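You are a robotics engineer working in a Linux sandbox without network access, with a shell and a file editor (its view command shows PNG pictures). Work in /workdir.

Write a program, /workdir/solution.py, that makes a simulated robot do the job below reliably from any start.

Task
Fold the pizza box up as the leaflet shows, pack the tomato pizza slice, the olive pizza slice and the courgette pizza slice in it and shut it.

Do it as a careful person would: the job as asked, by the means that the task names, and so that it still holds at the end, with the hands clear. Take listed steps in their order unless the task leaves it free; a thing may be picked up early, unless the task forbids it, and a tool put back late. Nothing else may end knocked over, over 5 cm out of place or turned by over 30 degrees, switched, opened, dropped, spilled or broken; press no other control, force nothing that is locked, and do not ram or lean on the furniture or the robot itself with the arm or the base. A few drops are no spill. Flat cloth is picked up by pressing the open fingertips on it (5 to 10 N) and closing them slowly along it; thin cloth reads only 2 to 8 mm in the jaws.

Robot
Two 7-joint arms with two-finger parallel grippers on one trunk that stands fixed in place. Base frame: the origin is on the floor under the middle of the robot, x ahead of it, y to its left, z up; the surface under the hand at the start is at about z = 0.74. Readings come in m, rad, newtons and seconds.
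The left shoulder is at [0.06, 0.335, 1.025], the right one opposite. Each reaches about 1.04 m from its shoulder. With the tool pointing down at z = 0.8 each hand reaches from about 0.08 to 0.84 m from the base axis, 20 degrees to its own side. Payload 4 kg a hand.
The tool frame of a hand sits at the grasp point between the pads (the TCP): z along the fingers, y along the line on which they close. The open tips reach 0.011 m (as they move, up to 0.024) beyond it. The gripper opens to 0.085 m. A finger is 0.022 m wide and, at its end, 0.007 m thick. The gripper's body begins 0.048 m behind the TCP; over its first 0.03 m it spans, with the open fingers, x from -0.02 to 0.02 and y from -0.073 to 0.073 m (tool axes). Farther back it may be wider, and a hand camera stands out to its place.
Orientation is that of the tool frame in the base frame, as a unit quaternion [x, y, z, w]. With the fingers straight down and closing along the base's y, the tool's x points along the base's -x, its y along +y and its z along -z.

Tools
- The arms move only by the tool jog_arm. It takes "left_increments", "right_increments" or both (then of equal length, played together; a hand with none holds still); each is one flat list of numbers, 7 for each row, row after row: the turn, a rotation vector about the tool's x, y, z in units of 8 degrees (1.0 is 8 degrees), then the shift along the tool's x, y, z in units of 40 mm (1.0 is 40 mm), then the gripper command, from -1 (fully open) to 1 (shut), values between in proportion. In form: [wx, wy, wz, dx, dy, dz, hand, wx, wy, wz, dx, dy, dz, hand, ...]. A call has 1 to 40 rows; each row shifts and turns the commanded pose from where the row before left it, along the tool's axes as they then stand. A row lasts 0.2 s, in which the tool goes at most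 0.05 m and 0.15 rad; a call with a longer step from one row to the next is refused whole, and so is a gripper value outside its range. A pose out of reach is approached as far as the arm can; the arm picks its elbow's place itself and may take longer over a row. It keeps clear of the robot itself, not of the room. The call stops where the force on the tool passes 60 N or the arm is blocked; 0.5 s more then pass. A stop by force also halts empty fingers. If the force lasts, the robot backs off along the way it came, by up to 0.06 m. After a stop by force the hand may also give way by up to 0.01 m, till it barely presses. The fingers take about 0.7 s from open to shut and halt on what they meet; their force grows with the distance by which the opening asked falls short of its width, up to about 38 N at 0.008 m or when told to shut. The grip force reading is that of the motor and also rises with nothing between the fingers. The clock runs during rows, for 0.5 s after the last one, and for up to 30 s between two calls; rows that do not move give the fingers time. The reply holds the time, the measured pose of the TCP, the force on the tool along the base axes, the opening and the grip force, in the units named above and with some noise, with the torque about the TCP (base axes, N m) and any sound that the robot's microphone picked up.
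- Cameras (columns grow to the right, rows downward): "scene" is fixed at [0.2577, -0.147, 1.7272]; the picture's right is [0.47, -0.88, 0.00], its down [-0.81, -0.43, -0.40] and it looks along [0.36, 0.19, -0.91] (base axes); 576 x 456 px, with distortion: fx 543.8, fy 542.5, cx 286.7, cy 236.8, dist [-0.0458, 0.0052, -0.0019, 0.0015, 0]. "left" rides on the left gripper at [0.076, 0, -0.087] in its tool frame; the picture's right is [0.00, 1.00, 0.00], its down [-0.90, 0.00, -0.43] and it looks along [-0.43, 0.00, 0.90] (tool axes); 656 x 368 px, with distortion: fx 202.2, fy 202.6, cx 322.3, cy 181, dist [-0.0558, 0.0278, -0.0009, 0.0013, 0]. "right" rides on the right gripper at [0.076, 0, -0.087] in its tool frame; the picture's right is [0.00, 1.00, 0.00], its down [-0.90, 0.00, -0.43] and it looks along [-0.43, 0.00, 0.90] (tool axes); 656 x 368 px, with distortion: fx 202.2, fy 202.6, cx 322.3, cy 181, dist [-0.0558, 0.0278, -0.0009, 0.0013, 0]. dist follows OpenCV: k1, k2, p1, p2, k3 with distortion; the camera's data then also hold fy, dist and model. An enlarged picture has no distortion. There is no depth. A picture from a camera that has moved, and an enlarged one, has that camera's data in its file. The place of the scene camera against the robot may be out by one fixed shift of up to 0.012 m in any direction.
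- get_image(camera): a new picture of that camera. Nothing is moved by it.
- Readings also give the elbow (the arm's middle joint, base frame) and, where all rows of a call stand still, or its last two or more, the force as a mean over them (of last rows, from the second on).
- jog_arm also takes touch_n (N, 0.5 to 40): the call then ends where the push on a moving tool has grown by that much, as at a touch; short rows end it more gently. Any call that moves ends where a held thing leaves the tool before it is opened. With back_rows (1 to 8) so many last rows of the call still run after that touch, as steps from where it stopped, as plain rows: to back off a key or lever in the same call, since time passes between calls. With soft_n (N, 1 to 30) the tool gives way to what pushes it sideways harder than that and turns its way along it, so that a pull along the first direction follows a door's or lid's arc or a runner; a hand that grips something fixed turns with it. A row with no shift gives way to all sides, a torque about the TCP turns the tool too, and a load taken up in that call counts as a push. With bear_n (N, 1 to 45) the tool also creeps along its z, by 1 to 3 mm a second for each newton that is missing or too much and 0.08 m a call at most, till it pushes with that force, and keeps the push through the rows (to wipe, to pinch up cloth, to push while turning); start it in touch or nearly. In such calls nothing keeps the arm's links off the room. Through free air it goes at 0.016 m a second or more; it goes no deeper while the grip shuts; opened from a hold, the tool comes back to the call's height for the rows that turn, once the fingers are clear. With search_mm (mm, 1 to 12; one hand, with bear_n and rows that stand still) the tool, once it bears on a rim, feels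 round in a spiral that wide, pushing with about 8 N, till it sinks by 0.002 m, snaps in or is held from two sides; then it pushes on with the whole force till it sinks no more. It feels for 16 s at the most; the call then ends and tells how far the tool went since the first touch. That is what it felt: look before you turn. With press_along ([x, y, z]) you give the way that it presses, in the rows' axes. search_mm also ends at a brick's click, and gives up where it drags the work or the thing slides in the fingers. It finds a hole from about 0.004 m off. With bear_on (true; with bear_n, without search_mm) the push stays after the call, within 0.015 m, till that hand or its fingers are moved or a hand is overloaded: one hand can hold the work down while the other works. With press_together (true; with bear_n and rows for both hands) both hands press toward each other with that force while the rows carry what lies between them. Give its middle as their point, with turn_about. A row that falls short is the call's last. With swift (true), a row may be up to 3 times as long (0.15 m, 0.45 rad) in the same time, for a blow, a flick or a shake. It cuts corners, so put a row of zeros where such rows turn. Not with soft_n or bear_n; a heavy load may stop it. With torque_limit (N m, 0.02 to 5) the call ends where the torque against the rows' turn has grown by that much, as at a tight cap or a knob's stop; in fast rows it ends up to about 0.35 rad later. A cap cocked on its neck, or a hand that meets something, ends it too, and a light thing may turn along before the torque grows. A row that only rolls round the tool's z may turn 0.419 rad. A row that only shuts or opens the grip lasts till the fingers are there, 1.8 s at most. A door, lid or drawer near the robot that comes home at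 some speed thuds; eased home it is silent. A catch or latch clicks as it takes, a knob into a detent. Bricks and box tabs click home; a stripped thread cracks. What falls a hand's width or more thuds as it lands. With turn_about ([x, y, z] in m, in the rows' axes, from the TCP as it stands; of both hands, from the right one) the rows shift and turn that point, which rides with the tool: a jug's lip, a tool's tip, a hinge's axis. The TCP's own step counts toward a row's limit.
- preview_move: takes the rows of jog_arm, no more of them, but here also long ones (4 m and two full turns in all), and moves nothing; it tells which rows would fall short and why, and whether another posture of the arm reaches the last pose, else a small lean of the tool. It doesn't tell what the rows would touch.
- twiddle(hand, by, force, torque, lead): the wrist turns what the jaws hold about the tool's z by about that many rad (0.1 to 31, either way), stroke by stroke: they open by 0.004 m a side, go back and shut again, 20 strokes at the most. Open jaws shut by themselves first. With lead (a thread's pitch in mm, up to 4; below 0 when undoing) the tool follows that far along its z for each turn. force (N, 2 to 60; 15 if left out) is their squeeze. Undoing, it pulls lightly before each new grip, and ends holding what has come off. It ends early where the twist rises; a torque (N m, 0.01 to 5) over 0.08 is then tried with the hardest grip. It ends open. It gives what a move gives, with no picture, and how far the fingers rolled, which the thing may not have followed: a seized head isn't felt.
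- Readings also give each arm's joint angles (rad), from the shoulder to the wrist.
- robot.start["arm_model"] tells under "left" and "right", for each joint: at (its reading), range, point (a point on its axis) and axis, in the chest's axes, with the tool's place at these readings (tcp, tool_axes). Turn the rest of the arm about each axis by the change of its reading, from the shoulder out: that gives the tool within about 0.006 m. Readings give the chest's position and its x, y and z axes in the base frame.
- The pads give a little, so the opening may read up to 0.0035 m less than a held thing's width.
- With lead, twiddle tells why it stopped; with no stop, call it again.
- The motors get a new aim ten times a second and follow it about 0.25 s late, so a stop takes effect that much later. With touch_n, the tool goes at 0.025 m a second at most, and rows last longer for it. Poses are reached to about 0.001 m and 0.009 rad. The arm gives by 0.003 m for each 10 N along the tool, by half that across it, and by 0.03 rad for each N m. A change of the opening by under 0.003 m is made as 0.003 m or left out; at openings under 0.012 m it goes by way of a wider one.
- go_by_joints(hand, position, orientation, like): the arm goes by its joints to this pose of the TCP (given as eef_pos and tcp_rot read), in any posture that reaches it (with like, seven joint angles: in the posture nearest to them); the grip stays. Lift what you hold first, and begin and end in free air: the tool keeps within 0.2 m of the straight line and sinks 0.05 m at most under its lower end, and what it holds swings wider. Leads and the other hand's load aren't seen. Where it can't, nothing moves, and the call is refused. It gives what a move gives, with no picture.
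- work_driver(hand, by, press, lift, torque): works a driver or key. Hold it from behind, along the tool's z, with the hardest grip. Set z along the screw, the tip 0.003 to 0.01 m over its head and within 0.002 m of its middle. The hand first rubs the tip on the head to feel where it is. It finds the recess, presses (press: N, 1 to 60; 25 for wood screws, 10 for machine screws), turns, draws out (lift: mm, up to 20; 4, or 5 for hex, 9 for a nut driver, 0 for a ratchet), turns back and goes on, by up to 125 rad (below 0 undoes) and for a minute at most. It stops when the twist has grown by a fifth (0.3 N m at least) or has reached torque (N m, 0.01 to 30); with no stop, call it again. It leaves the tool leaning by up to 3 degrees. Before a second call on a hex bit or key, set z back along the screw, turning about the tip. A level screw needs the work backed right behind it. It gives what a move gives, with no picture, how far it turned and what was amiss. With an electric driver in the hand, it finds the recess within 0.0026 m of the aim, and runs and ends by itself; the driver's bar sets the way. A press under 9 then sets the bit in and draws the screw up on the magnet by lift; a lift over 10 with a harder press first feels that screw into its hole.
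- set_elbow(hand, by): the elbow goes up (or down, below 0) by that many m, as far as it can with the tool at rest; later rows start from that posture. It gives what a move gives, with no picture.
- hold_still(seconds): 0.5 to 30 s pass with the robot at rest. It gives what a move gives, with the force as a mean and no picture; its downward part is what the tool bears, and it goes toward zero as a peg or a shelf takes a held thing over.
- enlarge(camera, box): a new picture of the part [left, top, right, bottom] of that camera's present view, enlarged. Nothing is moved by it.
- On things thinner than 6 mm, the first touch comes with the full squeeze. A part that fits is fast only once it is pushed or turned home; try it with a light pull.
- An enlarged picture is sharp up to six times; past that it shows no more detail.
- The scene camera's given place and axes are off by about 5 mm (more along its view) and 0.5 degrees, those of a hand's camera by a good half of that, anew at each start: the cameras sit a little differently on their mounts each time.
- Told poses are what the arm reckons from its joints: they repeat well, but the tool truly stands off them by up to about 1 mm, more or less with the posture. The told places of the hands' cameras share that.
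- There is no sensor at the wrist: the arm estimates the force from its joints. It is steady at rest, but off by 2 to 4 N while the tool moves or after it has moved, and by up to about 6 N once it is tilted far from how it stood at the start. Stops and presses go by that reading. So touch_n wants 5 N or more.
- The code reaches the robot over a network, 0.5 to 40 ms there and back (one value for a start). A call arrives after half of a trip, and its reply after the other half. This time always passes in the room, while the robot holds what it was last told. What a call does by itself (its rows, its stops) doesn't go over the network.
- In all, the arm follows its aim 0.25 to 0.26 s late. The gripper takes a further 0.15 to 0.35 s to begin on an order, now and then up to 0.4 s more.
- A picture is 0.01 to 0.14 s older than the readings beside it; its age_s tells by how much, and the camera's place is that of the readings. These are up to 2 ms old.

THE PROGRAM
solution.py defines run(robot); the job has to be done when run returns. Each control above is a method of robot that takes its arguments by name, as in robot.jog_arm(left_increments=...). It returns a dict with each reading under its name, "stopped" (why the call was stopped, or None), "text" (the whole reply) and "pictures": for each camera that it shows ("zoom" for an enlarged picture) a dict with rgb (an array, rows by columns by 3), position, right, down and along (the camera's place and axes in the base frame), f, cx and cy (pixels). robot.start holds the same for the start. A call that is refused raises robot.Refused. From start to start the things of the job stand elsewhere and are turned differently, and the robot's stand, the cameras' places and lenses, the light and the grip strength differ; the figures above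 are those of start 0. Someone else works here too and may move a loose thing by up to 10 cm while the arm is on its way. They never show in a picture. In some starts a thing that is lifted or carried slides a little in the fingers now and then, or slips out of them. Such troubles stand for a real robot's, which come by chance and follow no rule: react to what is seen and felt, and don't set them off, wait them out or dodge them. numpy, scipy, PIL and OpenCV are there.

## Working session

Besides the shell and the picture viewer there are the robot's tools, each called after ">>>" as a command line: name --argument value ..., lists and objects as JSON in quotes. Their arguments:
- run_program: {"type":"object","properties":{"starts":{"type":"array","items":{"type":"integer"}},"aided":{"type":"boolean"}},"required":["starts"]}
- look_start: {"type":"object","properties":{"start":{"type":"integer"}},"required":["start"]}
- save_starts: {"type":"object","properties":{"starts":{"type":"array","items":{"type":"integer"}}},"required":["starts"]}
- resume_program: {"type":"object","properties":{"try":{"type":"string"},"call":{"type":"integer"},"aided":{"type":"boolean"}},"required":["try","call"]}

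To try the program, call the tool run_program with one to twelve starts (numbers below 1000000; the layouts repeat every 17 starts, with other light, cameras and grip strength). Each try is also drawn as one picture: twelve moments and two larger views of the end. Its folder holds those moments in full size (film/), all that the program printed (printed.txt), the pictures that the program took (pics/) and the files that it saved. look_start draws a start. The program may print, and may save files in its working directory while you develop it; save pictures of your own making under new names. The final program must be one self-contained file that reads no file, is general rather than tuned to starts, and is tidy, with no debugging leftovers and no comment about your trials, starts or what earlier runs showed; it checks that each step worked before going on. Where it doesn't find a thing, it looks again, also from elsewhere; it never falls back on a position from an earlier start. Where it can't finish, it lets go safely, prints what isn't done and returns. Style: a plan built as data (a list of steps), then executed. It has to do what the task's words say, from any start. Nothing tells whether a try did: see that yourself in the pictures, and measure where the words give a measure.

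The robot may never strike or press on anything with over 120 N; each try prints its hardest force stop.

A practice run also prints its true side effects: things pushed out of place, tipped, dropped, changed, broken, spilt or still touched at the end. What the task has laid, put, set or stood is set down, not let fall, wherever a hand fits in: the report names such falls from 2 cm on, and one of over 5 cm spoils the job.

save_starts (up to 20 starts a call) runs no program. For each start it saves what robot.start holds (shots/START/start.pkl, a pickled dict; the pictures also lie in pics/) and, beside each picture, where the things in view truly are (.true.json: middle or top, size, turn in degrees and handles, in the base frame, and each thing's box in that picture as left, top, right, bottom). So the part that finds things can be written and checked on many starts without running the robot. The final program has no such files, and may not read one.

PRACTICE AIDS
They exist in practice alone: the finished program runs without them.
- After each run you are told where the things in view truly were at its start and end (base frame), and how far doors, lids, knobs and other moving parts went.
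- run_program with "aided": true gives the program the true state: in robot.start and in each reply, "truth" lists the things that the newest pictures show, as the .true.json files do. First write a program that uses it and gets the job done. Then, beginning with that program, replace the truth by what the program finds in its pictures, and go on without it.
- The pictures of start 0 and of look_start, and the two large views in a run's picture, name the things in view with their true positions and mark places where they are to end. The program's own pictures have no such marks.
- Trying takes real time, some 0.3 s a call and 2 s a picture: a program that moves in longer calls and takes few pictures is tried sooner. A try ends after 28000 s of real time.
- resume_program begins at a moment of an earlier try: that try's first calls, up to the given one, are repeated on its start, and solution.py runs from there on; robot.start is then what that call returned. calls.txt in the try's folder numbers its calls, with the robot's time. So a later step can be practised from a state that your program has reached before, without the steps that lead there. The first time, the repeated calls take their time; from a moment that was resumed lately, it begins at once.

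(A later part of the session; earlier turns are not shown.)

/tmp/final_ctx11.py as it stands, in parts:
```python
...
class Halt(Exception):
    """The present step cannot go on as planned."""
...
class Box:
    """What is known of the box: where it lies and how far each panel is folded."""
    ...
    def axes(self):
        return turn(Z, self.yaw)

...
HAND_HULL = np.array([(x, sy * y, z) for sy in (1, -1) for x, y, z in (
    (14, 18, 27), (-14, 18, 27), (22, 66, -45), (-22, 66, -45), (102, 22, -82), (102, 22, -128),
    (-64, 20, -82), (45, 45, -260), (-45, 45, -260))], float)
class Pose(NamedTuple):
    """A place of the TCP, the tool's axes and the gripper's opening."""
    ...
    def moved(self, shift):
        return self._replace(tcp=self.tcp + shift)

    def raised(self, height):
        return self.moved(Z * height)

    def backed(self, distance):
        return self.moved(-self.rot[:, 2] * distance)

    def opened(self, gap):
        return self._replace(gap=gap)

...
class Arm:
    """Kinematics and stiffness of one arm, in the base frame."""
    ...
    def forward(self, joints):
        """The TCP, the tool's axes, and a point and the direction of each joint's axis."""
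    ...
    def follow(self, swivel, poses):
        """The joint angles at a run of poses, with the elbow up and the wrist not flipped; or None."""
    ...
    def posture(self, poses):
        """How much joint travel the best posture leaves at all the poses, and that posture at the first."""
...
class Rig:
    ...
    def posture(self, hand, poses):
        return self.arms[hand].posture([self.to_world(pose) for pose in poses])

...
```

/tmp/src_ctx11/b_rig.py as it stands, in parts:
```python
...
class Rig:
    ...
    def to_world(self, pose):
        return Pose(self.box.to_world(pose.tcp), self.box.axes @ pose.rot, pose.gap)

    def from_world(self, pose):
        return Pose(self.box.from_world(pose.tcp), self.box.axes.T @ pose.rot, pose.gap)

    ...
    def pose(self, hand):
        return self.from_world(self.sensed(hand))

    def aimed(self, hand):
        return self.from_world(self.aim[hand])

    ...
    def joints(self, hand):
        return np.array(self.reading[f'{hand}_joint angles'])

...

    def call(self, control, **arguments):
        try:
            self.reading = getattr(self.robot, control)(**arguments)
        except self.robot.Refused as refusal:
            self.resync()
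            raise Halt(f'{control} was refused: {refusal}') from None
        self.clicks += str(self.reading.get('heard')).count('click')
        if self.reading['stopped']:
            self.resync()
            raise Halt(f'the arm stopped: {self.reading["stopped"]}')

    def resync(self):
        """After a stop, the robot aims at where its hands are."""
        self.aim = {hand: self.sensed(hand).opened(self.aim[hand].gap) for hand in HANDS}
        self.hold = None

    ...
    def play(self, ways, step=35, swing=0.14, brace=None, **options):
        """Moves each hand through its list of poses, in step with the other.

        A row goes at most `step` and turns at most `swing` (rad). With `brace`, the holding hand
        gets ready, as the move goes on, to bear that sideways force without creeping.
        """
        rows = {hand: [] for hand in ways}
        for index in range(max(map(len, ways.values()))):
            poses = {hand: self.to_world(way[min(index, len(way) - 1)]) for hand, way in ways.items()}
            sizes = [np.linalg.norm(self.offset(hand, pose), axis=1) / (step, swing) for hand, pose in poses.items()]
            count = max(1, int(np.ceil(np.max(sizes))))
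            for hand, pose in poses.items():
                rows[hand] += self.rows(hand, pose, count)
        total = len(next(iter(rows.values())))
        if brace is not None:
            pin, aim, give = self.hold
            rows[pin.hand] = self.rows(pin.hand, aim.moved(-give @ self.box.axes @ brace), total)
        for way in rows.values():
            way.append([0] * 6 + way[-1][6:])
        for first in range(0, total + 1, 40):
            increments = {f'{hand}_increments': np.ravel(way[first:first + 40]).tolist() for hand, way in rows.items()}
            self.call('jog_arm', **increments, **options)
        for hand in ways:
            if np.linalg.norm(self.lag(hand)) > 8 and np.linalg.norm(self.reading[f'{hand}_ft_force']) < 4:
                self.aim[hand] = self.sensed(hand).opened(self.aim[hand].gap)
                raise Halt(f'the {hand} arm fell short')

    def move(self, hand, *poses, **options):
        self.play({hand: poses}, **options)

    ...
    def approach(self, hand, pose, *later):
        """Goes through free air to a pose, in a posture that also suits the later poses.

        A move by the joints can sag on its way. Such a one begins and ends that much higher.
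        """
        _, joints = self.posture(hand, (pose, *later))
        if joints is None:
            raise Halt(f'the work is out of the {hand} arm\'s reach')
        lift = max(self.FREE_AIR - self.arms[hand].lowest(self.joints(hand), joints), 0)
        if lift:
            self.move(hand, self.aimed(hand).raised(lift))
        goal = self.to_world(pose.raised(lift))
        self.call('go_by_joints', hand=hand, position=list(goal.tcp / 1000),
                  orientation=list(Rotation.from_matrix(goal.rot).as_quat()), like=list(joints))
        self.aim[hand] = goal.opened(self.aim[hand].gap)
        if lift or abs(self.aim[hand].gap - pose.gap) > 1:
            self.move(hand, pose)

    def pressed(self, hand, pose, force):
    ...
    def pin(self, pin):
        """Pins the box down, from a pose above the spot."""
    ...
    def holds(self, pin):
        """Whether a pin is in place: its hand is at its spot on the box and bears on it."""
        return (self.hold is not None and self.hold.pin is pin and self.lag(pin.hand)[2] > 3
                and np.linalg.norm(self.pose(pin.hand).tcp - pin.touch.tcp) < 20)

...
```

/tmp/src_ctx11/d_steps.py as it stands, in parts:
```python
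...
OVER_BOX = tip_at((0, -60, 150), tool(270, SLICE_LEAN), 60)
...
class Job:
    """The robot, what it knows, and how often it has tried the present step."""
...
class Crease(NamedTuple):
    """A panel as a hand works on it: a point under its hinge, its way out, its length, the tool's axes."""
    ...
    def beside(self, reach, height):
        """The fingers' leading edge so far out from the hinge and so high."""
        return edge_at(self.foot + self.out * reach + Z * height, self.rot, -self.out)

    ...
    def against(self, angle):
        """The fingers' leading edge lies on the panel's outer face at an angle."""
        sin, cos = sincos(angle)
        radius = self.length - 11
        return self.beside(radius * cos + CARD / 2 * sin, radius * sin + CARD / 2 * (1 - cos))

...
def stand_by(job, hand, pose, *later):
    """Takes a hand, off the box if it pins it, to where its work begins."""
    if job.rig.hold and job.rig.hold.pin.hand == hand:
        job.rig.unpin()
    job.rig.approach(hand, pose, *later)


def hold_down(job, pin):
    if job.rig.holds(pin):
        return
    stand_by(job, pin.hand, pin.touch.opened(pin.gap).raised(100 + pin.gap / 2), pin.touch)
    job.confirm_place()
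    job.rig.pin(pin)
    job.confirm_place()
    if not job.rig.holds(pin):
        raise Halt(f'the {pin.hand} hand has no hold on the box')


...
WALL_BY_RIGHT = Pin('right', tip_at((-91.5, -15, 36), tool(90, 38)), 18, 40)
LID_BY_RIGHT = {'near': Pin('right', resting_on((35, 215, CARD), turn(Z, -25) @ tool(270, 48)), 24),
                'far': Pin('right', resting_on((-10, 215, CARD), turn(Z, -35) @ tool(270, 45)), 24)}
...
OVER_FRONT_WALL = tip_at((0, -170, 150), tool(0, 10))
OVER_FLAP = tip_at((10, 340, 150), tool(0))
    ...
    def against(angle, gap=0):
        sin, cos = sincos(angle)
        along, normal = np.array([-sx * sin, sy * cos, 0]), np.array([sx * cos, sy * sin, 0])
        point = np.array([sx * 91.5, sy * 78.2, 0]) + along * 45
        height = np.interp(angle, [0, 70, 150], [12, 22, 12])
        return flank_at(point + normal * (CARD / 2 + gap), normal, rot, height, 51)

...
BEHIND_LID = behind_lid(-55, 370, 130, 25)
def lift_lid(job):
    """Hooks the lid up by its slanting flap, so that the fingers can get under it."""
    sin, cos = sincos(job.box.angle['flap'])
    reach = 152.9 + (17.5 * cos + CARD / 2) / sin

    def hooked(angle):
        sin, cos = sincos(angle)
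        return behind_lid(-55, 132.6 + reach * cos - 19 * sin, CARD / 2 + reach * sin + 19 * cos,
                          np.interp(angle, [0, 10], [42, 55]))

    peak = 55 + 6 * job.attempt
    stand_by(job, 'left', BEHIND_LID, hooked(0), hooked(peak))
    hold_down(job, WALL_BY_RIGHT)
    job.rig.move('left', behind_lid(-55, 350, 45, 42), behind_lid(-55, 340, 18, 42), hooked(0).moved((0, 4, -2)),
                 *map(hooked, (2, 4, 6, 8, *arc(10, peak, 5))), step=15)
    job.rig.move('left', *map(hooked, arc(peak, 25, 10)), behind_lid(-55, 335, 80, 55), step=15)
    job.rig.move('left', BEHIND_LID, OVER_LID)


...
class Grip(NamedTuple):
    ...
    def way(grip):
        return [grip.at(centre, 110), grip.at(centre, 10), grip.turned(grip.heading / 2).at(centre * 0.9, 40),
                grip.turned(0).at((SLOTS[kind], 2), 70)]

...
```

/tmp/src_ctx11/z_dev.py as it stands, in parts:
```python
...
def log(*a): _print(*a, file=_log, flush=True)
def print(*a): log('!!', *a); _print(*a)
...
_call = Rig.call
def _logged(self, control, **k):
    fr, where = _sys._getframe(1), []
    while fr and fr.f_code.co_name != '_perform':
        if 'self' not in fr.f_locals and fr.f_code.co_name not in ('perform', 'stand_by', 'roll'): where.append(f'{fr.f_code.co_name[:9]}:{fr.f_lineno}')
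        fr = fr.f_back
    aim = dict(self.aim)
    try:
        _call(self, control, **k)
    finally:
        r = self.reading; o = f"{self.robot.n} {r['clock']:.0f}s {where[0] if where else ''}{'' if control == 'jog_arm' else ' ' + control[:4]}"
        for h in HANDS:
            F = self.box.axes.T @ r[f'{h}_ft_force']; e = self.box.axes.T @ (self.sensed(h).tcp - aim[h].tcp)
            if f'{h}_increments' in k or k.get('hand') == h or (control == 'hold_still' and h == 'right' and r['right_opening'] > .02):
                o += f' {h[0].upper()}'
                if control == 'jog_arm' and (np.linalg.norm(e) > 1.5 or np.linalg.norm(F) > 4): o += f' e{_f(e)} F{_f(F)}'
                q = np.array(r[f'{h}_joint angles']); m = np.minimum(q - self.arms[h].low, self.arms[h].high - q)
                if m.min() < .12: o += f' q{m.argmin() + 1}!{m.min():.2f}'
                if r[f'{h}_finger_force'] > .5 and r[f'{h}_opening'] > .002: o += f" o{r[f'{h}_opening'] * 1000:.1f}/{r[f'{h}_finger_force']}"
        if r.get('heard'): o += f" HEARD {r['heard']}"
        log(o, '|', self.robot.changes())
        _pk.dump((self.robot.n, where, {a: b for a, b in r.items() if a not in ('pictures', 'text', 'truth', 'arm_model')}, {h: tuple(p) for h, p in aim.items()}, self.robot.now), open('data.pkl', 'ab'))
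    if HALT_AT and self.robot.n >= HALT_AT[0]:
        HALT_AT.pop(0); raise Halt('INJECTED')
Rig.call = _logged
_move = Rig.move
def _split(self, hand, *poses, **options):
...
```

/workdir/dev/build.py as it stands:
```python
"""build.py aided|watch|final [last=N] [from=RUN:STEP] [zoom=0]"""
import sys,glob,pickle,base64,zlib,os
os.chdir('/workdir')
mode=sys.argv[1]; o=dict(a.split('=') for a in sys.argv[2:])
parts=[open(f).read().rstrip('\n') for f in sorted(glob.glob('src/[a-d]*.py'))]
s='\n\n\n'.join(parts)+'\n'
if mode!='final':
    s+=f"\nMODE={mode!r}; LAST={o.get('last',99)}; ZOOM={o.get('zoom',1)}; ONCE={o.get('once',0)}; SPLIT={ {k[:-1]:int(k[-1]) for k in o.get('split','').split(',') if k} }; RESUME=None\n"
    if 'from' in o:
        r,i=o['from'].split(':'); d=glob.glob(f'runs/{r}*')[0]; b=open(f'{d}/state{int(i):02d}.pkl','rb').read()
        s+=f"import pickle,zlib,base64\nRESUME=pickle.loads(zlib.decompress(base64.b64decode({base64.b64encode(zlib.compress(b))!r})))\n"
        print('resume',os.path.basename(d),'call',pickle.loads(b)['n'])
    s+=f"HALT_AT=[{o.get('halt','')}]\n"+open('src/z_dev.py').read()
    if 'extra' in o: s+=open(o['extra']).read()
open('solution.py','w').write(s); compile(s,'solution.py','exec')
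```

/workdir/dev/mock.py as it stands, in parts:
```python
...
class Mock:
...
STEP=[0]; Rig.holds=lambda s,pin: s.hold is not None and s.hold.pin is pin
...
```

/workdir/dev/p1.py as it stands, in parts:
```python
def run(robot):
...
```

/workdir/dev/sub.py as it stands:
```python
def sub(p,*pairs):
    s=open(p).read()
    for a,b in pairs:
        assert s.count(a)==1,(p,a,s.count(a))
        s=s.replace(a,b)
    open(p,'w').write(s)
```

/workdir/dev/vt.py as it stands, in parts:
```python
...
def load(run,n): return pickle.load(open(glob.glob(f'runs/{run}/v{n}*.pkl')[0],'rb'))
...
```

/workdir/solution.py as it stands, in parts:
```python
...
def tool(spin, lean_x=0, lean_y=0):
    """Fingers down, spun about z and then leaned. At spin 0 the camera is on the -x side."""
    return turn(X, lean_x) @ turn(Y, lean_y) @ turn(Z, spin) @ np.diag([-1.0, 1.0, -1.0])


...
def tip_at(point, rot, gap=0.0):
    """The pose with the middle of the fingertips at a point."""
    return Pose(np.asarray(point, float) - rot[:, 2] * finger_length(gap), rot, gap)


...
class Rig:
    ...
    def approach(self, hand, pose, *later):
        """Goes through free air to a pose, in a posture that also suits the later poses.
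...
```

```bash
cd /workdir; cat dev/vt.py | head -30; cat > dev/hh.py <<'EOF'
"""hh.py N...: hand-hand gap and sag of each go_by_joints in the kinematic mock"""
import sys,io,contextlib
A=sys.argv[1:]; sys.argv=sys.argv[:1]
exec(open('/workdir/dev/mock.py').read())
from scipy.spatial import cKDTree
def cloud(tcp,rot,gap):
    hull=HAND_HULL+Y*np.sign(HAND_HULL)*(HAND_HULL[:,2:]>0)*gap/2
    return np.linspace(hull[:,None],hull,9).reshape(-1,3)@rot.T+tcp
W={}; _g=Mock.go_by_joints
def g(s,hand,position,orientation,like):
    o='left' if hand=='right' else 'right'; T=cKDTree(cloud(s.p[o].tcp,s.p[o].rot,s.p[o].gap)); d=[]; z=[]
    for q in np.linspace(s.q[hand],like,13):
        tcp,rot,_,_=s.arms[hand].forward(q); d.append(T.query(cloud(tcp,rot,s.p[hand].gap))[0].min()); z.append(tcp[2])
    f=sys._getframe(1)
    while 'self' in f.f_locals or f.f_code.co_name=='stand_by': f=f.f_back
    W.setdefault((STEP[0],f.f_code.co_name,hand[0]),[]).append((d[0],min(d),d[-1],min(z[0],z[-1])-min(z)))
    return _g(s,hand,position,orientation,like)
Mock.go_by_joints=g
for n in map(int,A):
    M=Mock(n)
    with contextlib.redirect_stdout(io.StringIO()): run(M)
for k,v in sorted(W.items()):
    v=np.array(v)
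    if v[:,1].min()<115 or v[:,3].max()>30: print(k,len(v),'gap start/min/end',v[:,:3].min(0).round(),'sag',v[:,3].max().round())
EOF
time python3 dev/hh.py 0 1 2 3 5 7 10 13 16
```

```text
import sys,glob,pickle,os,numpy as np,cv2,time
os.chdir('/workdir')
exec('\n'.join(open(f).read() for f in sorted(glob.glob('src/[a-d]*.py'))))
np.set_printoptions(precision=1,suppress=True,linewidth=220)
def files(run): return sorted(glob.glob(f'runs/{run}/v*.pkl'))
def load(run,n): return pickle.load(open(glob.glob(f'runs/{run}/v{n}*.pkl')[0],'rb'))
def mkbox(v):
    b=Box(); b.origin=v['origin'].copy(); b.yaw=v['yaw']; b.angle=dict(v['angle']); return b
def sensed(r,h): return Pose(np.array(r[f'{h}_eef_pos'])*1000,Rotation.from_quat(r[f'{h}_tcp_rot']).as_matrix(),r[f'{h}_opening']*1000)
def mkviews(d,mounts):
    r=d['reading']
    return [View(d['pictures'][h],mounts[h]).hide_hands(sensed(r,h).gap,sensed(r,o)) for h,o in (('left','right'),('right','left')) if h in d['pictures']]
def short(n): return ''.join(w[0] for w in n.split()) if n not in ('flap','far wing') else n[:2]+n[-1]
def diff(b,t,lim=1.0):
    return f"{t.from_world(b.origin)[0]:+.1f},{t.from_world(b.origin)[1]:+.1f},{b.yaw-t.yaw:+.2f} "+' '.join(f'{short(n)}{b.angle[n]-t.angle[n]:+.1f}' for n in PANELS if abs(b.angle[n]-t.angle[n])>lim)
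def show(box,view,s=1,reach=2.5):
    im=view.picture['rgb'][...,::-1].copy(); im[view.clear<.5]=im[view.clear<.5]*.6+(70,0,0)
    im=cv2.resize(im,None,fx=s,fy=s,interpolation=cv2.INTER_CUBIC); e=Edges(box,view,reach)
    for p,n,o,st,ol in zip(e.pixels,e.normals,e.offsets,e.strength,e.outline):
        q=tuple(np.int32(((p+.5)*s-.5)*16)); 
        cv2.circle(im,q,16,(0,0,255) if st<.3 else (0,255,0) if ol else (255,255,0),-1,cv2.LINE_AA,4)
    return im
def montage(tiles,N=2,W=None):
    if W: tiles=[cv2.resize(t,(W,W*t.shape[0]//t.shape[1]),interpolation=cv2.INTER_AREA) for t in tiles]
    while len(tiles)%N: tiles.append(tiles[0]*0)
    cv2.imwrite('/tmp/a.png',np.vstack([np.hstack(tiles[i:i+N]) for i in range(0,len(tiles),N)]))
def calib(run):
    mounts={h:np.zeros(6) for h in HANDS}; ds=[pickle.load(open(f,'rb')) for f in files(run) if 'survey' in f][:2]
    t=mkbox(ds[0]['truth']); views=[v for d in ds for v in mkviews(d,mounts)]
    b=refine(t.varied((4,-5),2),views,{},mounts=list(mounts.values()))
(0, 'survey', 'r') 18 gap start/min/end [255. 118. 118.] sag 44.0
(2, 'hold_down', 'r') 9 gap start/min/end [172.  87.  87.] sag 0.0
(5, 'take_stations', 'l') 9 gap start/min/end [122. 112. 122.] sag 9.0
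(6, 'take_stations', 'r') 9 gap start/min/end [ 92.  86. 181.] sag 0.0
(12, 'lock_front', 'l') 9 gap start/min/end [15.  5. 48.] sag 0.0
(14, 'hold_down', 'r') 9 gap start/min/end [221.  54.  54.] sag 31.0
(15, 'fold_wing', 'l') 9 gap start/min/end [100.  74. 100.] sag 18.0
(15, 'hold_down', 'r') 9 gap start/min/end [60. 46. 49.] sag 5.0
(16, 'fold_flap', 'l') 9 gap start/min/end [95. 95. 99.] sag 0.0
(17, 'hold_down', 'r') 9 gap start/min/end [137. 137. 369.] sag 71.0
(17, 'lift_lid', 'l') 9 gap start/min/end [108. 108. 145.] sag 0.0
real	0m38.365s
user	0m38.406s
sys	0m0.084s
```

```bash
cd /workdir; cat dev/sub.py; python3 - <<'EOF'
exec(open('/workdir/dev/sub.py').read())
sub('src/b_rig.py',
("""    def call(self, control, **arguments):
        try:
            self.reading = getattr(self.robot, control)(**arguments)
        except self.robot.Refused as refusal:
            self.resync()
            raise Halt(f'{control} was refused: {refusal}') from None
""","""    def call(self, control, **arguments):
        \"\"\"Tells whether the robot has accepted a call.\"\"\"
        try:
            self.reading = getattr(self.robot, control)(**arguments)
        except self.robot.Refused:
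            return False
"""),
("""            raise Halt(f'the arm stopped: {self.reading["stopped"]}')
""","""            raise Halt(f'the arm stopped: {self.reading["stopped"]}')
        return True
"""),
("""            self.call('jog_arm', **increments, **options)
""","""            if not self.call('jog_arm', **increments, **options):
                self.resync()
                raise Halt('the move was refused')
"""),
("""        goal = self.to_world(pose.raised(lift))
        self.call('go_by_joints', hand=hand, position=list(goal.tcp / 1000),
                  orientation=list(Rotation.from_matrix(goal.rot).as_quat()), like=list(joints))
        self.aim[hand] = goal.opened(self.aim[hand].gap)
        if lift or abs(self.aim[hand].gap - pose.gap) > 1:
            self.move(hand, pose)
""","""        if not self.go(hand, pose.raised(lift), joints):
            self.detour(hand, pose.raised(lift), joints)
        if np.linalg.norm(self.aimed(hand).tcp - pose.tcp) + abs(self.aim[hand].gap - pose.gap) > 1:
            self.move(hand, pose)

    def go(self, hand, pose, joints):
        \"\"\"Moves a hand by its joints. Tells whether the robot has found a way.\"\"\"
        goal = self.to_world(pose)
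        found = self.call('go_by_joints', hand=hand, position=list(goal.tcp / 1000),
                          orientation=list(Rotation.from_matrix(goal.rot).as_quat()), like=list(joints))
        if found:
            self.aim[hand] = goal.opened(self.aim[hand].gap)
        return found

    def detour(self, hand, pose, joints):
        \"\"\"Goes by the joints in two halves, which sag less, and with a wider berth round the other hand.\"\"\"
        berth = np.array([0, 60 if hand == 'left' else -60, 25])
        halfway = (self.joints(hand) + joints) / 2
        middle = self.from_world(Pose(*self.arms[hand].forward(halfway)[:2]))
        sag = max(min(self.pose(hand).tcp[2], pose.tcp[2]) - middle.tcp[2], 0)
        self.go(hand, middle.raised(sag).moved(berth), halfway)
        if not self.go(hand, pose.moved(berth), joints):
            raise Halt(f'the {hand} arm finds no way')
        self.move(hand, pose.opened(self.aim[hand].gap))
"""))
sub('src/d_steps.py',
("""    stand_by(job, pin.hand, pin.touch.opened(pin.gap).raised(100 + pin.gap / 2), pin.touch)
""","""    stand_by(job, pin.hand, pin.touch.opened(pin.gap).backed(40).raised(72 + pin.gap / 2), pin.touch)
"""),
("""    stand_by(job, 'left', BEHIND_LID, hooked(0), hooked(peak))
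    hold_down(job, WALL_BY_RIGHT)
""","""    stand_by(job, 'left', BEHIND_LID, hooked(0), hooked(peak))
    if not job.rig.holds(WALL_BY_RIGHT):
        stand_by(job, 'right', OVER_BOX)
    hold_down(job, WALL_BY_RIGHT)
"""))
sub('src/z_dev.py',("        _call(self, control, **k)\n","        accepted = _call(self, control, **k)\n        if not accepted: log('!! REFUSED', control)\n"),
("        HALT_AT.pop(0); raise Halt('INJECTED')\n","        HALT_AT.pop(0); raise Halt('INJECTED')\n    return accepted\n"))
EOF
python3 dev/hh.py 0 1 2 3 5 7 10 13 16; python3 dev/mock.py 0 1 3 7 10 16
```

```text
def sub(p,*pairs):
    s=open(p).read()
    for a,b in pairs:
        assert s.count(a)==1,(p,a,s.count(a))
        s=s.replace(a,b)
    open(p,'w').write(s)
(0, 'survey', 'r') 18 gap start/min/end [255. 118. 118.] sag 44.0
(2, 'hold_down', 'r') 9 gap start/min/end [172. 114. 115.] sag 0.0
(5, 'take_stations', 'l') 9 gap start/min/end [122. 112. 122.] sag 9.0
(6, 'take_stations', 'r') 9 gap start/min/end [ 92.  86. 181.] sag 0.0
(12, 'lock_front', 'l') 9 gap start/min/end [15.  5. 48.] sag 0.0
(14, 'hold_down', 'r') 9 gap start/min/end [222.  81.  81.] sag 38.0
(15, 'fold_wing', 'l') 9 gap start/min/end [100.  74. 100.] sag 18.0
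(15, 'hold_down', 'r') 9 gap start/min/end [61. 53. 76.] sag 0.0
(16, 'fold_flap', 'l') 9 gap start/min/end [95. 95. 99.] sag 0.0
(17, 'lift_lid', 'l') 9 gap start/min/end [108. 108. 145.] sag 0.0
 [14:45] [15:75] [17:74]   82 (10, 0) 0.2s   76 (10, 0) 0.2s   76 (10, 0) 0.2s0 258 calls 
 [14:46] [15:75] [17:74]   -23 (10, 0) 0.2s   -29 (10, 0) 0.2s   -30 (20, 0) 0.2s1 258 calls 
 [15:74] [17:73]   54 (10, 0) 0.2s   48 (10, 0) 0.2s   48 (10, 0) 0.2s3 250 calls 
 [15:74] [17:73]   -32 (10, 0) 0.2s   -38 (10, 0) 0.2s   -39 (10, 0) 0.2s7 250 calls 
 [12:78] [15:75] [17:74]   7 (10, 0) 0.2s   1 (10, 0) 0.2s   0 (10, 0) 0.2s10 252 calls 
 [12:80] [14:46] [15:75] [17:74]   -86 (10, 0) 0.2s   88 (10, 0) 0.2s   -93 (10, 0) 0.2s16 259 calls 
```

```bash
cd /workdir; sed -i 's/backed(40).raised(72 + pin.gap \/ 2)/backed(40).raised(80 + pin.gap \/ 2)/' src/d_steps.py; cat > dev/p2.py <<'EOF'

def run(robot):
    job = Job(robot); rig, box = job.rig, job.box
    out = open('log.txt', 'w'); seen = []
    def log(*a): print(*a, file=out, flush=True)
    go = rig.go
    def noted(*a):
        ok = go(*a); seen.append('+' if ok else 'R'); return ok
    rig.go = noted
    def probe(tag, hand, pose, *later):
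        seen.clear()
        try: rig.approach(hand, pose, *later); log(' ', tag, ''.join(seen), f'{np.linalg.norm(rig.pose(hand).tcp - pose.tcp):.1f}', f'sw {rig.joints(hand)[2]:.2f}')
        except Halt as e: log(' ', tag, ''.join(seen), 'HALT', e)
    for x, y, yaw in ((506, 155, 1), (517, 155, 1), (517, 171, 0), (558, 172, 0.3), (517, 158, 0)):
      for old in (1, 0):
        box.origin[:2] = x, y; box.yaw = yaw; log('== box', x, y, yaw, 'old' if old else 'new')
        hover = lambda pin: pin.touch.opened(pin.gap).raised(100 + pin.gap / 2) if old else pin.touch.opened(pin.gap).backed(40).raised(80 + pin.gap / 2)
        try:
            rig.approach('right', OVER_FRONT_WALL); rig.approach('left', tip_at((0, 100, 160), tool(180)))
            crease = Crease(np.array([-87, 222, 0]), -X, 43.4, tool(0))
            rig.approach('left', tip_at(OVER_FLAP.tip, tool(0)), crease.beside(52, 0), crease.against(150))
            pin = LID_BY_RIGHT['near']; probe('near', 'right', hover(pin), pin.touch)
            rig.move('right', pin.touch.raised(20))
            rig.approach('left', tip_at(OVER_FLAP.tip, tool(180)))
            rig.move('right', pin.touch.raised(100))
            pin = LID_BY_RIGHT['far']; probe('far', 'right', hover(pin), pin.touch)
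            rig.move('right', pin.touch.raised(20))
            rig.approach('left', BEHIND_LID)
            rig.move('right', pin.touch.raised(100))
            if not old: probe('box', 'right', OVER_BOX)
            pin = WALL_BY_RIGHT; probe('wall', 'right', hover(pin), pin.touch)
        except Halt as e: log('HALT', e)
EOF
python3 dev/build.py final; cat dev/p2.py >> solution.py
```

```text
(no output)
```

>>> run_program --starts '[2033,2030]' --aided true

```text
start 2033: the program ran to its end; ended at 710 s after 195 calls; force stops 0; side effects: none; picture: runs/075_start2033/film.png
truly, at the start (base frame, m): pizza box middle [0.489, 0.09, 0.741], turned -1.0 degrees; tomato pizza slice middle [0.499, -0.333, 0.762], turned -82.0 degrees; pizza box inside top [0.489, 0.092, 0.743], turned -1.0 degrees; olive pizza slice middle [0.576, -0.326, 0.762], turned -88.0 degrees; courgette pizza slice middle [0.654, -0.32, 0.762], turned -89.0 degrees; pizza box left side middle [0.372, 0.093, 0.741], turned to 0.0 degrees (shut 90.0, open 0.0); pizza box left front ear middle [0.37, -0.015, 0.741], turned to -0.0 degrees (shut 90.0, open 0.0); pizza box front wall middle [0.487, -0.017, 0.741], turned to -0.0 degrees (shut 90.0, open 0.0); pizza box wall top middle [0.486, -0.046, 0.741], turned to -0.0 degrees (shut 90.0, open 0.0); pizza box left back ear middle [0.375, 0.199, 0.741], turned to 0.0 degrees (shut 90.0, open 0.0); pizza box inner wall middle [0.485, -0.075, 0.741], turned to -0.0 degrees (shut 90.0, open 0.0); pizza board middle [0.576, -0.326, 0.746], turned -85.0 degrees; pizza box back wall middle [0.492, 0.197, 0.741], turned to -0.0 degrees (shut 90.0, open 0.0); pizza box right side middle [0.606, 0.087, 0.741], turned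 to 0.0 degrees (shut 90.0, open 0.0); pizza box right front ear middle [0.604, -0.02, 0.741], turned to -0.0 degrees (shut 90.0, open 0.0); pizza box left lid wing middle [0.387, 0.305, 0.741], turned to 0.0 degrees (shut 90.0, open 0.0)
truly, at the end (base frame, m): pizza box middle [0.489, 0.09, 0.741], turned -1.0 degrees; tomato pizza slice middle [0.499, -0.333, 0.762], turned -82.0 degrees; pizza box inside top [0.489, 0.092, 0.743], turned -1.0 degrees; olive pizza slice middle [0.576, -0.326, 0.762], turned -88.0 degrees; courgette pizza slice middle [0.654, -0.32, 0.762], turned -89.0 degrees; pizza box left side middle [0.372, 0.093, 0.741], turned to 0.0 degrees (shut 90.0, open 0.0); pizza box lid flap middle [0.496, 0.397, 0.741], turned to 0.0 degrees (shut 90.0, open 0.0); pizza box left back ear middle [0.375, 0.199, 0.741], turned to 0.0 degrees (shut 90.0, open 0.0); pizza box back wall middle [0.492, 0.197, 0.741], turned to -0.0 degrees (shut 90.0, open 0.0); pizza box left front ear middle [0.37, -0.015, 0.741], turned to -0.0 degrees (shut 90.0, open 0.0); pizza box front wall middle [0.487, -0.017, 0.741], turned to -0.0 degrees (shut 90.0, open 0.0); pizza box wall top middle [0.486, -0.046, 0.741], turned to -0.0 degrees (shut 90.0, open 0.0); pizza box right side middle [0.606, 0.087, 0.741], turned to 0.0 degrees (shut 90.0, open 0.0); pizza box inner wall middle [0.485, -0.075, 0.741], turned to -0.0 degrees (shut 90.0, open 0.0); pizza box right back ear middle [0.609, 0.194, 0.741], turned to 0.0 degrees (shut 90.0, open 0.0); pizza box left lid wing middle [0.387, 0.305, 0.741], turned to 0.0 degrees (shut 90.0, open 0.0)
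truly, parts that move: pizza box left side turns from 90 (shut) to 0 (open) degrees: 0 at the start, 0 to 0 on the way, 0 at the end; pizza box left front ear turns from 90 (shut) to 0 (open) degrees: -0 at the start, -0 to -0 on the way, -0 at the end; pizza box front wall turns from 90 (shut) to 0 (open) degrees: -0 at the start, -0 to -0 on the way, -0 at the end; pizza box wall top turns from 90 (shut) to 0 (open) degrees: -0 at the start, -0 to -0 on the way, -0 at the end; pizza box left back ear turns from 90 (shut) to 0 (open) degrees: 0 at the start, 0 to 0 on the way, 0 at the end; pizza box inner wall turns from 90 (shut) to 0 (open) degrees: -0 at the start, -0 to -0 on the way, -0 at the end; pizza box back wall turns from 90 (shut) to 0 (open) degrees: -0 at the start, -0 to -0 on the way, -0 at the end; pizza box right side turns from 90 (shut) to 0 (open) degrees: 0 at the start, 0 to 0 on the way, 0 at the end

start 2030: the program ran to its end; ended at 691 s after 173 calls; force stops 0; side effects: none; picture: runs/075_start2030/film.png
truly, at the start (base frame, m): pizza box middle [0.505, 0.241, 0.741], turned -1.0 degrees; tomato pizza slice middle [0.505, -0.109, 0.762], turned -121.0 degrees; pizza box inside top [0.505, 0.243, 0.743], turned -1.0 degrees; olive pizza slice middle [0.569, -0.153, 0.762], turned -127.0 degrees; courgette pizza slice middle [0.633, -0.197, 0.762], turned -128.0 degrees; pizza box back wall middle [0.506, 0.349, 0.741], turned to -0.0 degrees (shut 90.0, open 0.0); pizza box left side middle [0.388, 0.243, 0.741], turned to 0.0 degrees (shut 90.0, open 0.0); pizza box left back ear middle [0.389, 0.35, 0.741], turned to 0.0 degrees (shut 90.0, open 0.0); pizza box front wall middle [0.504, 0.134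, 0.741], turned to -0.0 degrees (shut 90.0, open 0.0); pizza box right side middle [0.622, 0.24, 0.741], turned to 0.0 degrees (shut 90.0, open 0.0); pizza box left front ear middle [0.387, 0.135, 0.741], turned to -0.0 degrees (shut 90.0, open 0.0); pizza box right back ear middle [0.623, 0.347, 0.741], turned to 0.0 degrees (shut 90.0, open 0.0); pizza box lid middle [0.507, 0.451, 0.741], turned to 0.0 degrees (shut 90.0, open 0.0); pizza box wall top middle [0.503, 0.105, 0.741], turned to -0.0 degrees (shut 90.0, open 0.0); pizza box left lid wing middle [0.401, 0.455, 0.741], turned to 0.0 degrees (shut 90.0, open 0.0); pizza box inner wall middle [0.503, 0.077, 0.741], turned to -0.0 degrees (shut 90.0, open 0.0)
truly, at the end (base frame, m): pizza box middle [0.505, 0.241, 0.741], turned -1.0 degrees; tomato pizza slice middle [0.505, -0.109, 0.762], turned -121.0 degrees; pizza box inside top [0.505, 0.243, 0.743], turned -1.0 degrees; olive pizza slice middle [0.569, -0.153, 0.762], turned -127.0 degrees; courgette pizza slice middle [0.633, -0.197, 0.762], turned -128.0 degrees; pizza box lid flap middle [0.508, 0.548, 0.741], turned to 0.0 degrees (shut 90.0, open 0.0); pizza box lid middle [0.507, 0.451, 0.741], turned to 0.0 degrees (shut 90.0, open 0.0); pizza box left lid wing middle [0.401, 0.455, 0.741], turned to 0.0 degrees (shut 90.0, open 0.0); pizza box left front ear middle [0.387, 0.135, 0.741], turned to -0.0 degrees (shut 90.0, open 0.0); pizza box wall top middle [0.503, 0.105, 0.741], turned to -0.0 degrees (shut 90.0, open 0.0); pizza box inner wall middle [0.503, 0.077, 0.741], turned to -0.0 degrees (shut 90.0, open 0.0); pizza box front wall middle [0.504, 0.134, 0.741], turned to -0.0 degrees (shut 90.0, open 0.0); pizza box right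 lid wing middle [0.614, 0.453, 0.741], turned to 0.0 degrees (shut 90.0, open 0.0); pizza box left side middle [0.388, 0.243, 0.741], turned to 0.0 degrees (shut 90.0, open 0.0); pizza box back wall middle [0.506, 0.349, 0.741], turned to -0.0 degrees (shut 90.0, open 0.0); pizza box left back ear middle [0.389, 0.35, 0.741], turned to 0.0 degrees (shut 90.0, open 0.0)
truly, parts that move: pizza box back wall turns from 90 (shut) to 0 (open) degrees: -0 at the start, -0 to -0 on the way, -0 at the end; pizza box left side turns from 90 (shut) to 0 (open) degrees: 0 at the start, 0 to 0 on the way, 0 at the end; pizza box left back ear turns from 90 (shut) to 0 (open) degrees: 0 at the start, 0 to 0 on the way, 0 at the end; pizza box front wall turns from 90 (shut) to 0 (open) degrees: -0 at the start, -0 to -0 on the way, -0 at the end; pizza box right side turns from 90 (shut) to 0 (open) degrees: 0 at the start, 0 to 0 on the way, 0 at the end; pizza box left front ear turns from 90 (shut) to 0 (open) degrees: -0 at the start, -0 to -0 on the way, -0 at the end; pizza box right back ear turns from 90 (shut) to 0 (open) degrees: 0 at the start, 0 to 0 on the way, 0 at the end; pizza box lid turns from 90 (shut) to 0 (open) degrees: 0 at the start, 0 to 0 on the way, 0 at the end
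```

```bash
cd /workdir; for d in runs/075_*; do echo $d; tr '\n' ' ' < $d/log.txt | sed 's/== /\n/g'; echo; done
```

```text
runs/075_start2030

box 506 155 1 old   near + 0.8 sw -1.22   far + 0.5 sw -0.71   wall + 0.4 sw 0.06 
box 506 155 1 new   near + 0.6 sw -1.23   far + 0.6 sw -0.72   box + 0.4 sw -0.50   wall + 0.1 sw -0.03 
box 517 155 1 old   near + 0.7 sw -1.22   far + 0.2 sw -0.70   wall + 0.4 sw -0.01 
box 517 155 1 new   near + 0.9 sw -1.23   far + 0.6 sw -0.72   box + 0.2 sw -0.51   wall + 0.3 sw -0.02 
box 517 171 0 old   near + 0.6 sw -1.21   far + 0.6 sw -0.70   wall + 0.3 sw 0.02 
box 517 171 0 new   near + 0.6 sw -1.23   far + 0.7 sw -0.71   box + 0.5 sw -0.49   wall + 0.5 sw -0.00 
box 558 172 0.3 old   near + 0.6 sw -1.23   far + 0.8 sw -0.98   wall + 0.3 sw 0.02 
box 558 172 0.3 new   near + 0.3 sw -1.23   far + 0.8 sw -0.99   box + 0.5 sw -0.50   wall + 0.3 sw -0.03 
box 517 158 0 old   near + 0.5 sw -1.21   far + 0.2 sw -0.71   wall + 0.6 sw -0.02 
box 517 158 0 new   near + 0.9 sw -1.22   far + 0.3 sw -0.71   box + 0.6 sw -0.50   wall + 0.4 sw -0.01 
runs/075_start2033

box 506 155 1 old   near R++ HALT the right arm fell short   far + 0.6 sw -0.70   wall + 0.4 sw 0.06 
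box 506 155 1 new   near R++ 0.3 sw -0.47   far + 0.3 sw -0.71   box + 0.2 sw -0.51   wall + 0.4 sw -0.03 
box 517 155 1 old   near R++ HALT the right arm fell short   far + 0.3 sw -0.70   wall + 0.6 sw -0.02 
box 517 155 1 new   near R++ 0.5 sw -0.60   far + 0.5 sw -0.72   box + 0.6 sw -0.50   wall + 0.5 sw -0.01 
box 517 171 0 old   near R++ HALT the right arm fell short   far + 0.5 sw -0.70   wall + 0.4 sw 0.01 
box 517 171 0 new   near R++ 0.2 sw -0.55   far + 0.4 sw -0.71   box + 0.3 sw -0.51   wall + 0.3 sw -0.02 
box 558 172 0.3 old   near + 0.5 sw -1.22   far + 0.6 sw -0.98   wall + 0.6 sw 0.03 
box 558 172 0.3 new   near + 0.6 sw -1.23   far + 0.5 sw -0.99   box + 0.4 sw -0.51   wall + 0.3 sw -0.01 
box 517 158 0 old   near R++ HALT the right arm fell short   far + 0.8 sw -0.71   wall + 0.6 sw -0.01 
box 517 158 0 new   near R++ 0.6 sw -0.53   far + 0.7 sw -0.71   box + 0.4 sw -0.50   wall + 0.3 sw -0.00 
```

>>> save_starts --starts '[2030,2033]'

```text
shots/2030: start.pkl, pics/000_scene.true.json, pics/000_right.true.json, pics/000_left.true.json
shots/2033: start.pkl, pics/000_scene.true.json, pics/000_right.true.json, pics/000_left.true.json
```

```bash
cd /workdir; python3 - <<'EOF'
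import pickle,numpy as np
np.set_printoptions(precision=3,suppress=True,linewidth=200)
for n in (2030,2033,0,10):
    s=pickle.load(open(f'shots/{n}/start.pkl','rb'))
    print(n,'chest',s['chest position'],np.array(s['chest axes']).ravel())
    for h in ('left','right'):
        m=s['arm_model'][h]; print('  ',h,np.array(m['at']),np.array(m['point'][1]),np.array(m['range'])[:,1], s[h+'_eef_pos'])
    print('  cam',[ (np.array(s['pictures'][h]['position'])-s[h+'_eef_pos']).round(4) for h in ('left','right')])
EOF
```

```text
2030 chest [0.0, -0.0, 1.0249] [ 1.  0.  0. -0.  1.  0.  0.  0.  1.]
   left [-0.606  0.467 -1.08   1.616  0.423  1.315  2.603] [0.057 0.334 0.   ] [3.054 2.199 3.054 2.531 3.054 2.042 3.054] [0.4655, 0.2805, 1.0169]
   right [-0.188  0.313 -0.822  1.491  0.23   1.435  2.501] [ 0.059 -0.335  0.   ] [3.054 2.199 3.054 2.531 3.054 2.042 3.054] [0.428, -0.1686, 1.0764]
  cam [array([-0.076,  0.   ,  0.087]), array([-0.076,  0.   ,  0.087])]
2033 chest [-0.0001, -0.0, 1.0247] [ 1.  0.  0. -0.  1.  0.  0.  0.  1.]
   left [ 0.669  0.298 -0.093  1.541  0.028  1.303  2.376] [0.063 0.334 0.   ] [3.054 2.199 3.054 2.531 3.054 2.042 3.054] [0.3737, 0.0429, 1.0349]
   right [ 0.354  0.498  1.032  1.343 -0.423  1.53  -2.502] [ 0.062 -0.335  0.   ] [3.054 2.199 3.054 2.531 3.054 2.042 3.054] [0.5125, -0.4488, 1.0674]
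  cam [array([-0.075,  0.   ,  0.085]), array([-0.076, -0.   ,  0.087])]
0 chest [-0.0001, 0.0001, 1.0249] [1. 0. 0. 0. 1. 0. 0. 0. 1.]
   left [ 0.078  0.506 -0.474  1.321  0.228  1.368  2.594] [0.06  0.335 0.   ] [3.054 2.199 3.054 2.531 3.054 2.042 3.054] [0.5211, 0.1544, 1.0226]
   right [-0.471  0.569 -0.987  1.512  0.483  1.322  2.578] [ 0.058 -0.335  0.   ] [3.054 2.199 3.054 2.531 3.054 2.042 3.054] [0.5091, -0.2702, 0.9981]
  cam [array([-0.077, -0.   ,  0.087]), array([-0.077, -0.   ,  0.087])]
10 chest [0.0001, -0.0, 1.0248] [ 1.  0.  0. -0.  1.  0.  0.  0.  1.]
   left [ 0.104  0.595 -0.611  1.209  0.331  1.435  2.466] [0.061 0.335 0.   ] [3.054 2.199 3.054 2.531 3.054 2.042 3.054] [0.5312, 0.113, 1.0251]
   right [ 0.479  0.757  1.156  1.37  -0.689  1.444 -2.491] [ 0.062 -0.335  0.   ] [3.054 2.199 3.054 2.531 3.054 2.042 3.054] [0.576, -0.3869, 0.9735]
  cam [array([-0.076,  0.   ,  0.087]), array([-0.077,  0.001,  0.087])]
```

View /workdir/runs/075_start2033/film.png

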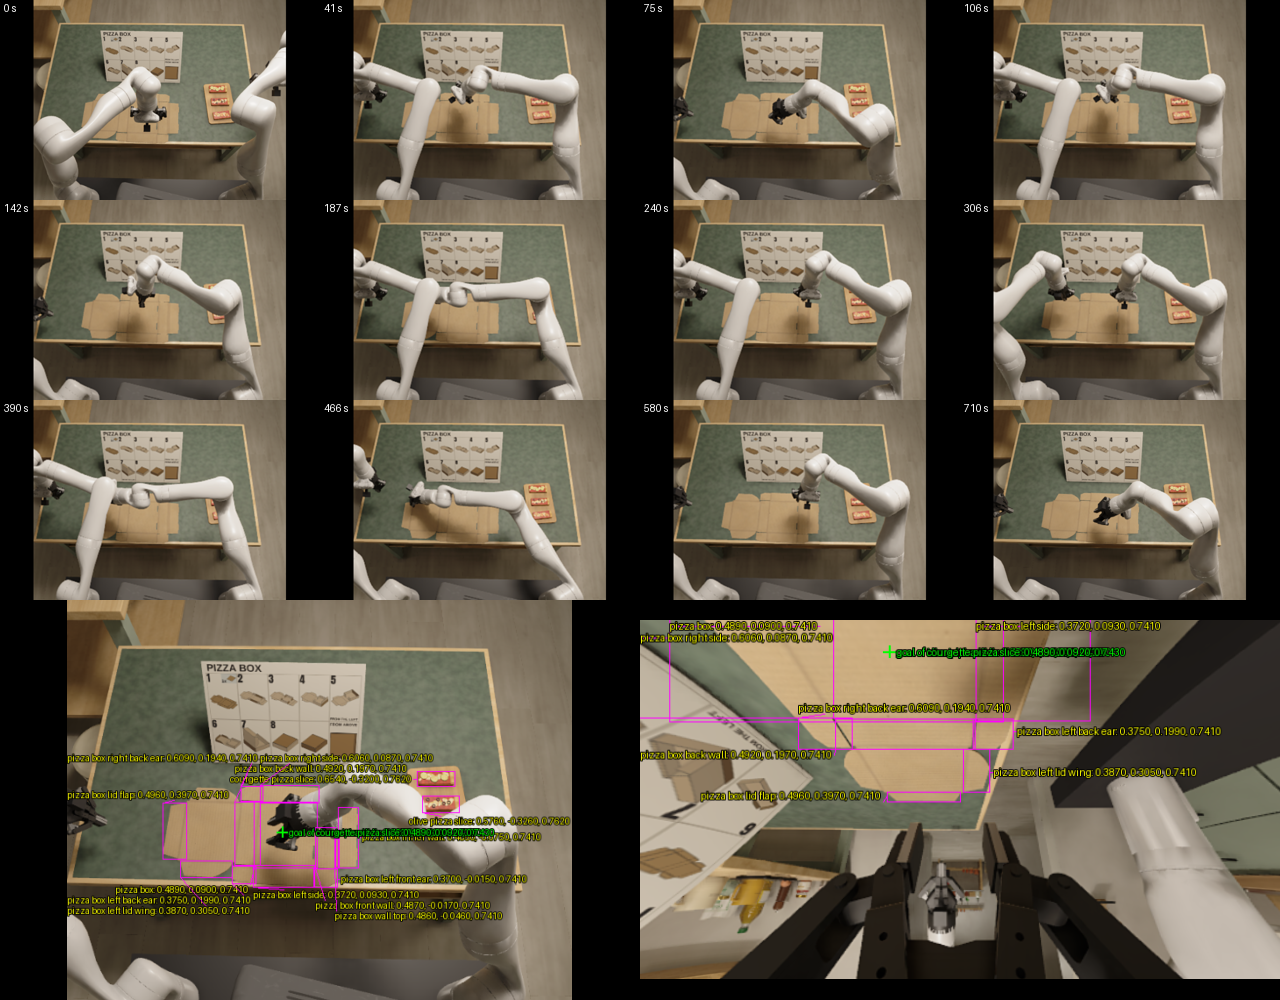

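```bash
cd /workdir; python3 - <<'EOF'
exec(open('/workdir/dev/vt.py').read())
np.set_printoptions(precision=2)
for n in (2030,2033):
    S=pickle.load(open(f'shots/{n}/start.pkl','rb')); arm=Arm(S,'left')
    for x,y,yaw in ((506,155,1),(558,172,.3)):
        b=Box(); b.origin[:2]=x,y; b.yaw=yaw
        W=lambda p: Pose(b.to_world(p.tcp),b.axes@p.rot,p.gap)
        c=Crease(np.array([-87,222,0]),-X,43.4,tool(0))
        P=[W(p) for p in (tip_at(OVER_FLAP.tip,tool(0)),c.beside(52,0),c.against(150))]
        print(n,x,y,'best',arm.posture(P))
        for sw in arm.SWIVELS:
            p=arm.follow(sw,P); print('   ',sw,None if p is None else (p[0],p[1:,6],arm.forward(p[0])[2][3].round()))
EOF
```

```text
2030 506 155 best (np.float64(0.13674350956351128), array([-1.01,  0.92, -1.3 ,  1.57,  0.9 ,  1.36,  2.74]))
    -1.3 (array([-1.01,  0.92, -1.3 ,  1.57,  0.9 ,  1.36,  2.74]), array([1.87, 2.08]), array([ 226.,  616., 1285.]))
    -1.0 (array([-0.92,  0.75, -1.  ,  1.57,  0.67,  1.19,  2.92]), array([1.99, 2.25]), array([ 224.,  561., 1336.]))
    -0.75 (array([-0.81,  0.65, -0.75,  1.58,  0.48,  1.11,  3.07]), array([2.13, 2.44]), array([ 229.,  517., 1362.]))
    -0.5 (array([-0.67,  0.59, -0.5 ,  1.58,  0.31,  1.05, -3.07]), array([-3.93, -3.61]), array([ 236.,  478., 1377.]))
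    -0.25 (array([-0.52,  0.55, -0.25,  1.59,  0.15,  1.03, -2.94]), array([-3.56, -3.34]), array([ 246.,  442., 1385.]))
    0.0 (array([-0.35,  0.53,  0.  ,  1.59, -0.  ,  1.02, -2.8 ]), array([-3.  , -3.03]), array([ 257.,  409., 1388.]))
2030 558 172 best (np.float64(0.17309131049651355), array([-0.91,  1.02, -1.3 ,  1.34,  0.97,  1.47,  2.81]))
    -1.3 (array([-0.91,  1.02, -1.3 ,  1.34,  0.97,  1.47,  2.81]), array([2.06, 2.24]), array([ 271.,  616., 1251.]))
    -1.0 (array([-0.83,  0.87, -1.  ,  1.34,  0.73,  1.31,  2.96]), array([2.2, 2.4]), array([ 267.,  571., 1301.]))
    -0.75 (array([-0.74,  0.78, -0.75,  1.35,  0.53,  1.22,  3.09]), array([2.37, 2.57]), array([ 270.,  532., 1328.]))
    -0.5 (array([-0.62,  0.71, -0.5 ,  1.35,  0.35,  1.16, -3.06]), array([-3.68, -3.5 ]), array([ 277.,  493., 1346.]))
    -0.25 (array([-0.49,  0.67, -0.25,  1.36,  0.17,  1.13, -2.93]), array([-3.36, -3.25]), array([ 286.,  457., 1356.]))
    0.0 (array([-0.35,  0.65,  0.  ,  1.37, -0.  ,  1.12, -2.8 ]), array([-2.96, -3.  ]), array([ 298.,  422., 1360.]))
2033 506 155 best (np.float64(0.13475354937400646), array([-2.83, -1.26, -1.3 ,  1.57, -1.24,  1.83, -1.81]))
    -1.3 (array([-2.83, -1.26, -1.3 ,  1.57, -1.24,  1.83, -1.81]), array([-1.47, -1.71]), array([ 439.,  198., 1150.]))
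    -1.0 (array([-0.92,  0.75, -1.  ,  1.57,  0.67,  1.19,  2.92]), array([1.99, 2.25]), array([ 224.,  561., 1336.]))
    -0.75 (array([-0.81,  0.65, -0.75,  1.58,  0.48,  1.11,  3.07]), array([2.14, 2.44]), array([ 228.,  517., 1362.]))
    -0.5 (array([-0.67,  0.59, -0.5 ,  1.58,  0.31,  1.05, -3.07]), array([-3.93, -3.61]), array([ 236.,  478., 1377.]))
    -0.25 (array([-0.52,  0.55, -0.25,  1.59,  0.15,  1.03, -2.94]), array([-3.56, -3.34]), array([ 246.,  442., 1385.]))
    0.0 (array([-0.35,  0.53,  0.  ,  1.59, -0.  ,  1.02, -2.8 ]), array([-3.  , -3.03]), array([ 257.,  409., 1388.]))
2033 558 172 best (np.float64(0.17305428014820762), array([-0.91,  1.02, -1.3 ,  1.34,  0.97,  1.47,  2.81]))
    -1.3 (array([-0.91,  1.02, -1.3 ,  1.34,  0.97,  1.47,  2.81]), array([2.06, 2.24]), array([ 271.,  616., 1251.]))
    -1.0 (array([-0.83,  0.87, -1.  ,  1.34,  0.73,  1.31,  2.96]), array([2.2, 2.4]), array([ 267.,  571., 1300.]))
    -0.75 (array([-0.74,  0.78, -0.75,  1.35,  0.53,  1.22,  3.09]), array([2.37, 2.57]), array([ 270.,  532., 1328.]))
    -0.5 (array([-0.62,  0.71, -0.5 ,  1.35,  0.35,  1.16, -3.06]), array([-3.68, -3.5 ]), array([ 277.,  493., 1346.]))
    -0.25 (array([-0.49,  0.67, -0.25,  1.36,  0.17,  1.13, -2.93]), array([-3.36, -3.25]), array([ 286.,  457., 1356.]))
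    0.0 (array([-0.35,  0.65,  0.  ,  1.37, -0.  ,  1.12, -2.8 ]), array([-2.96, -3.  ]), array([ 297.,  422., 1360.]))
```

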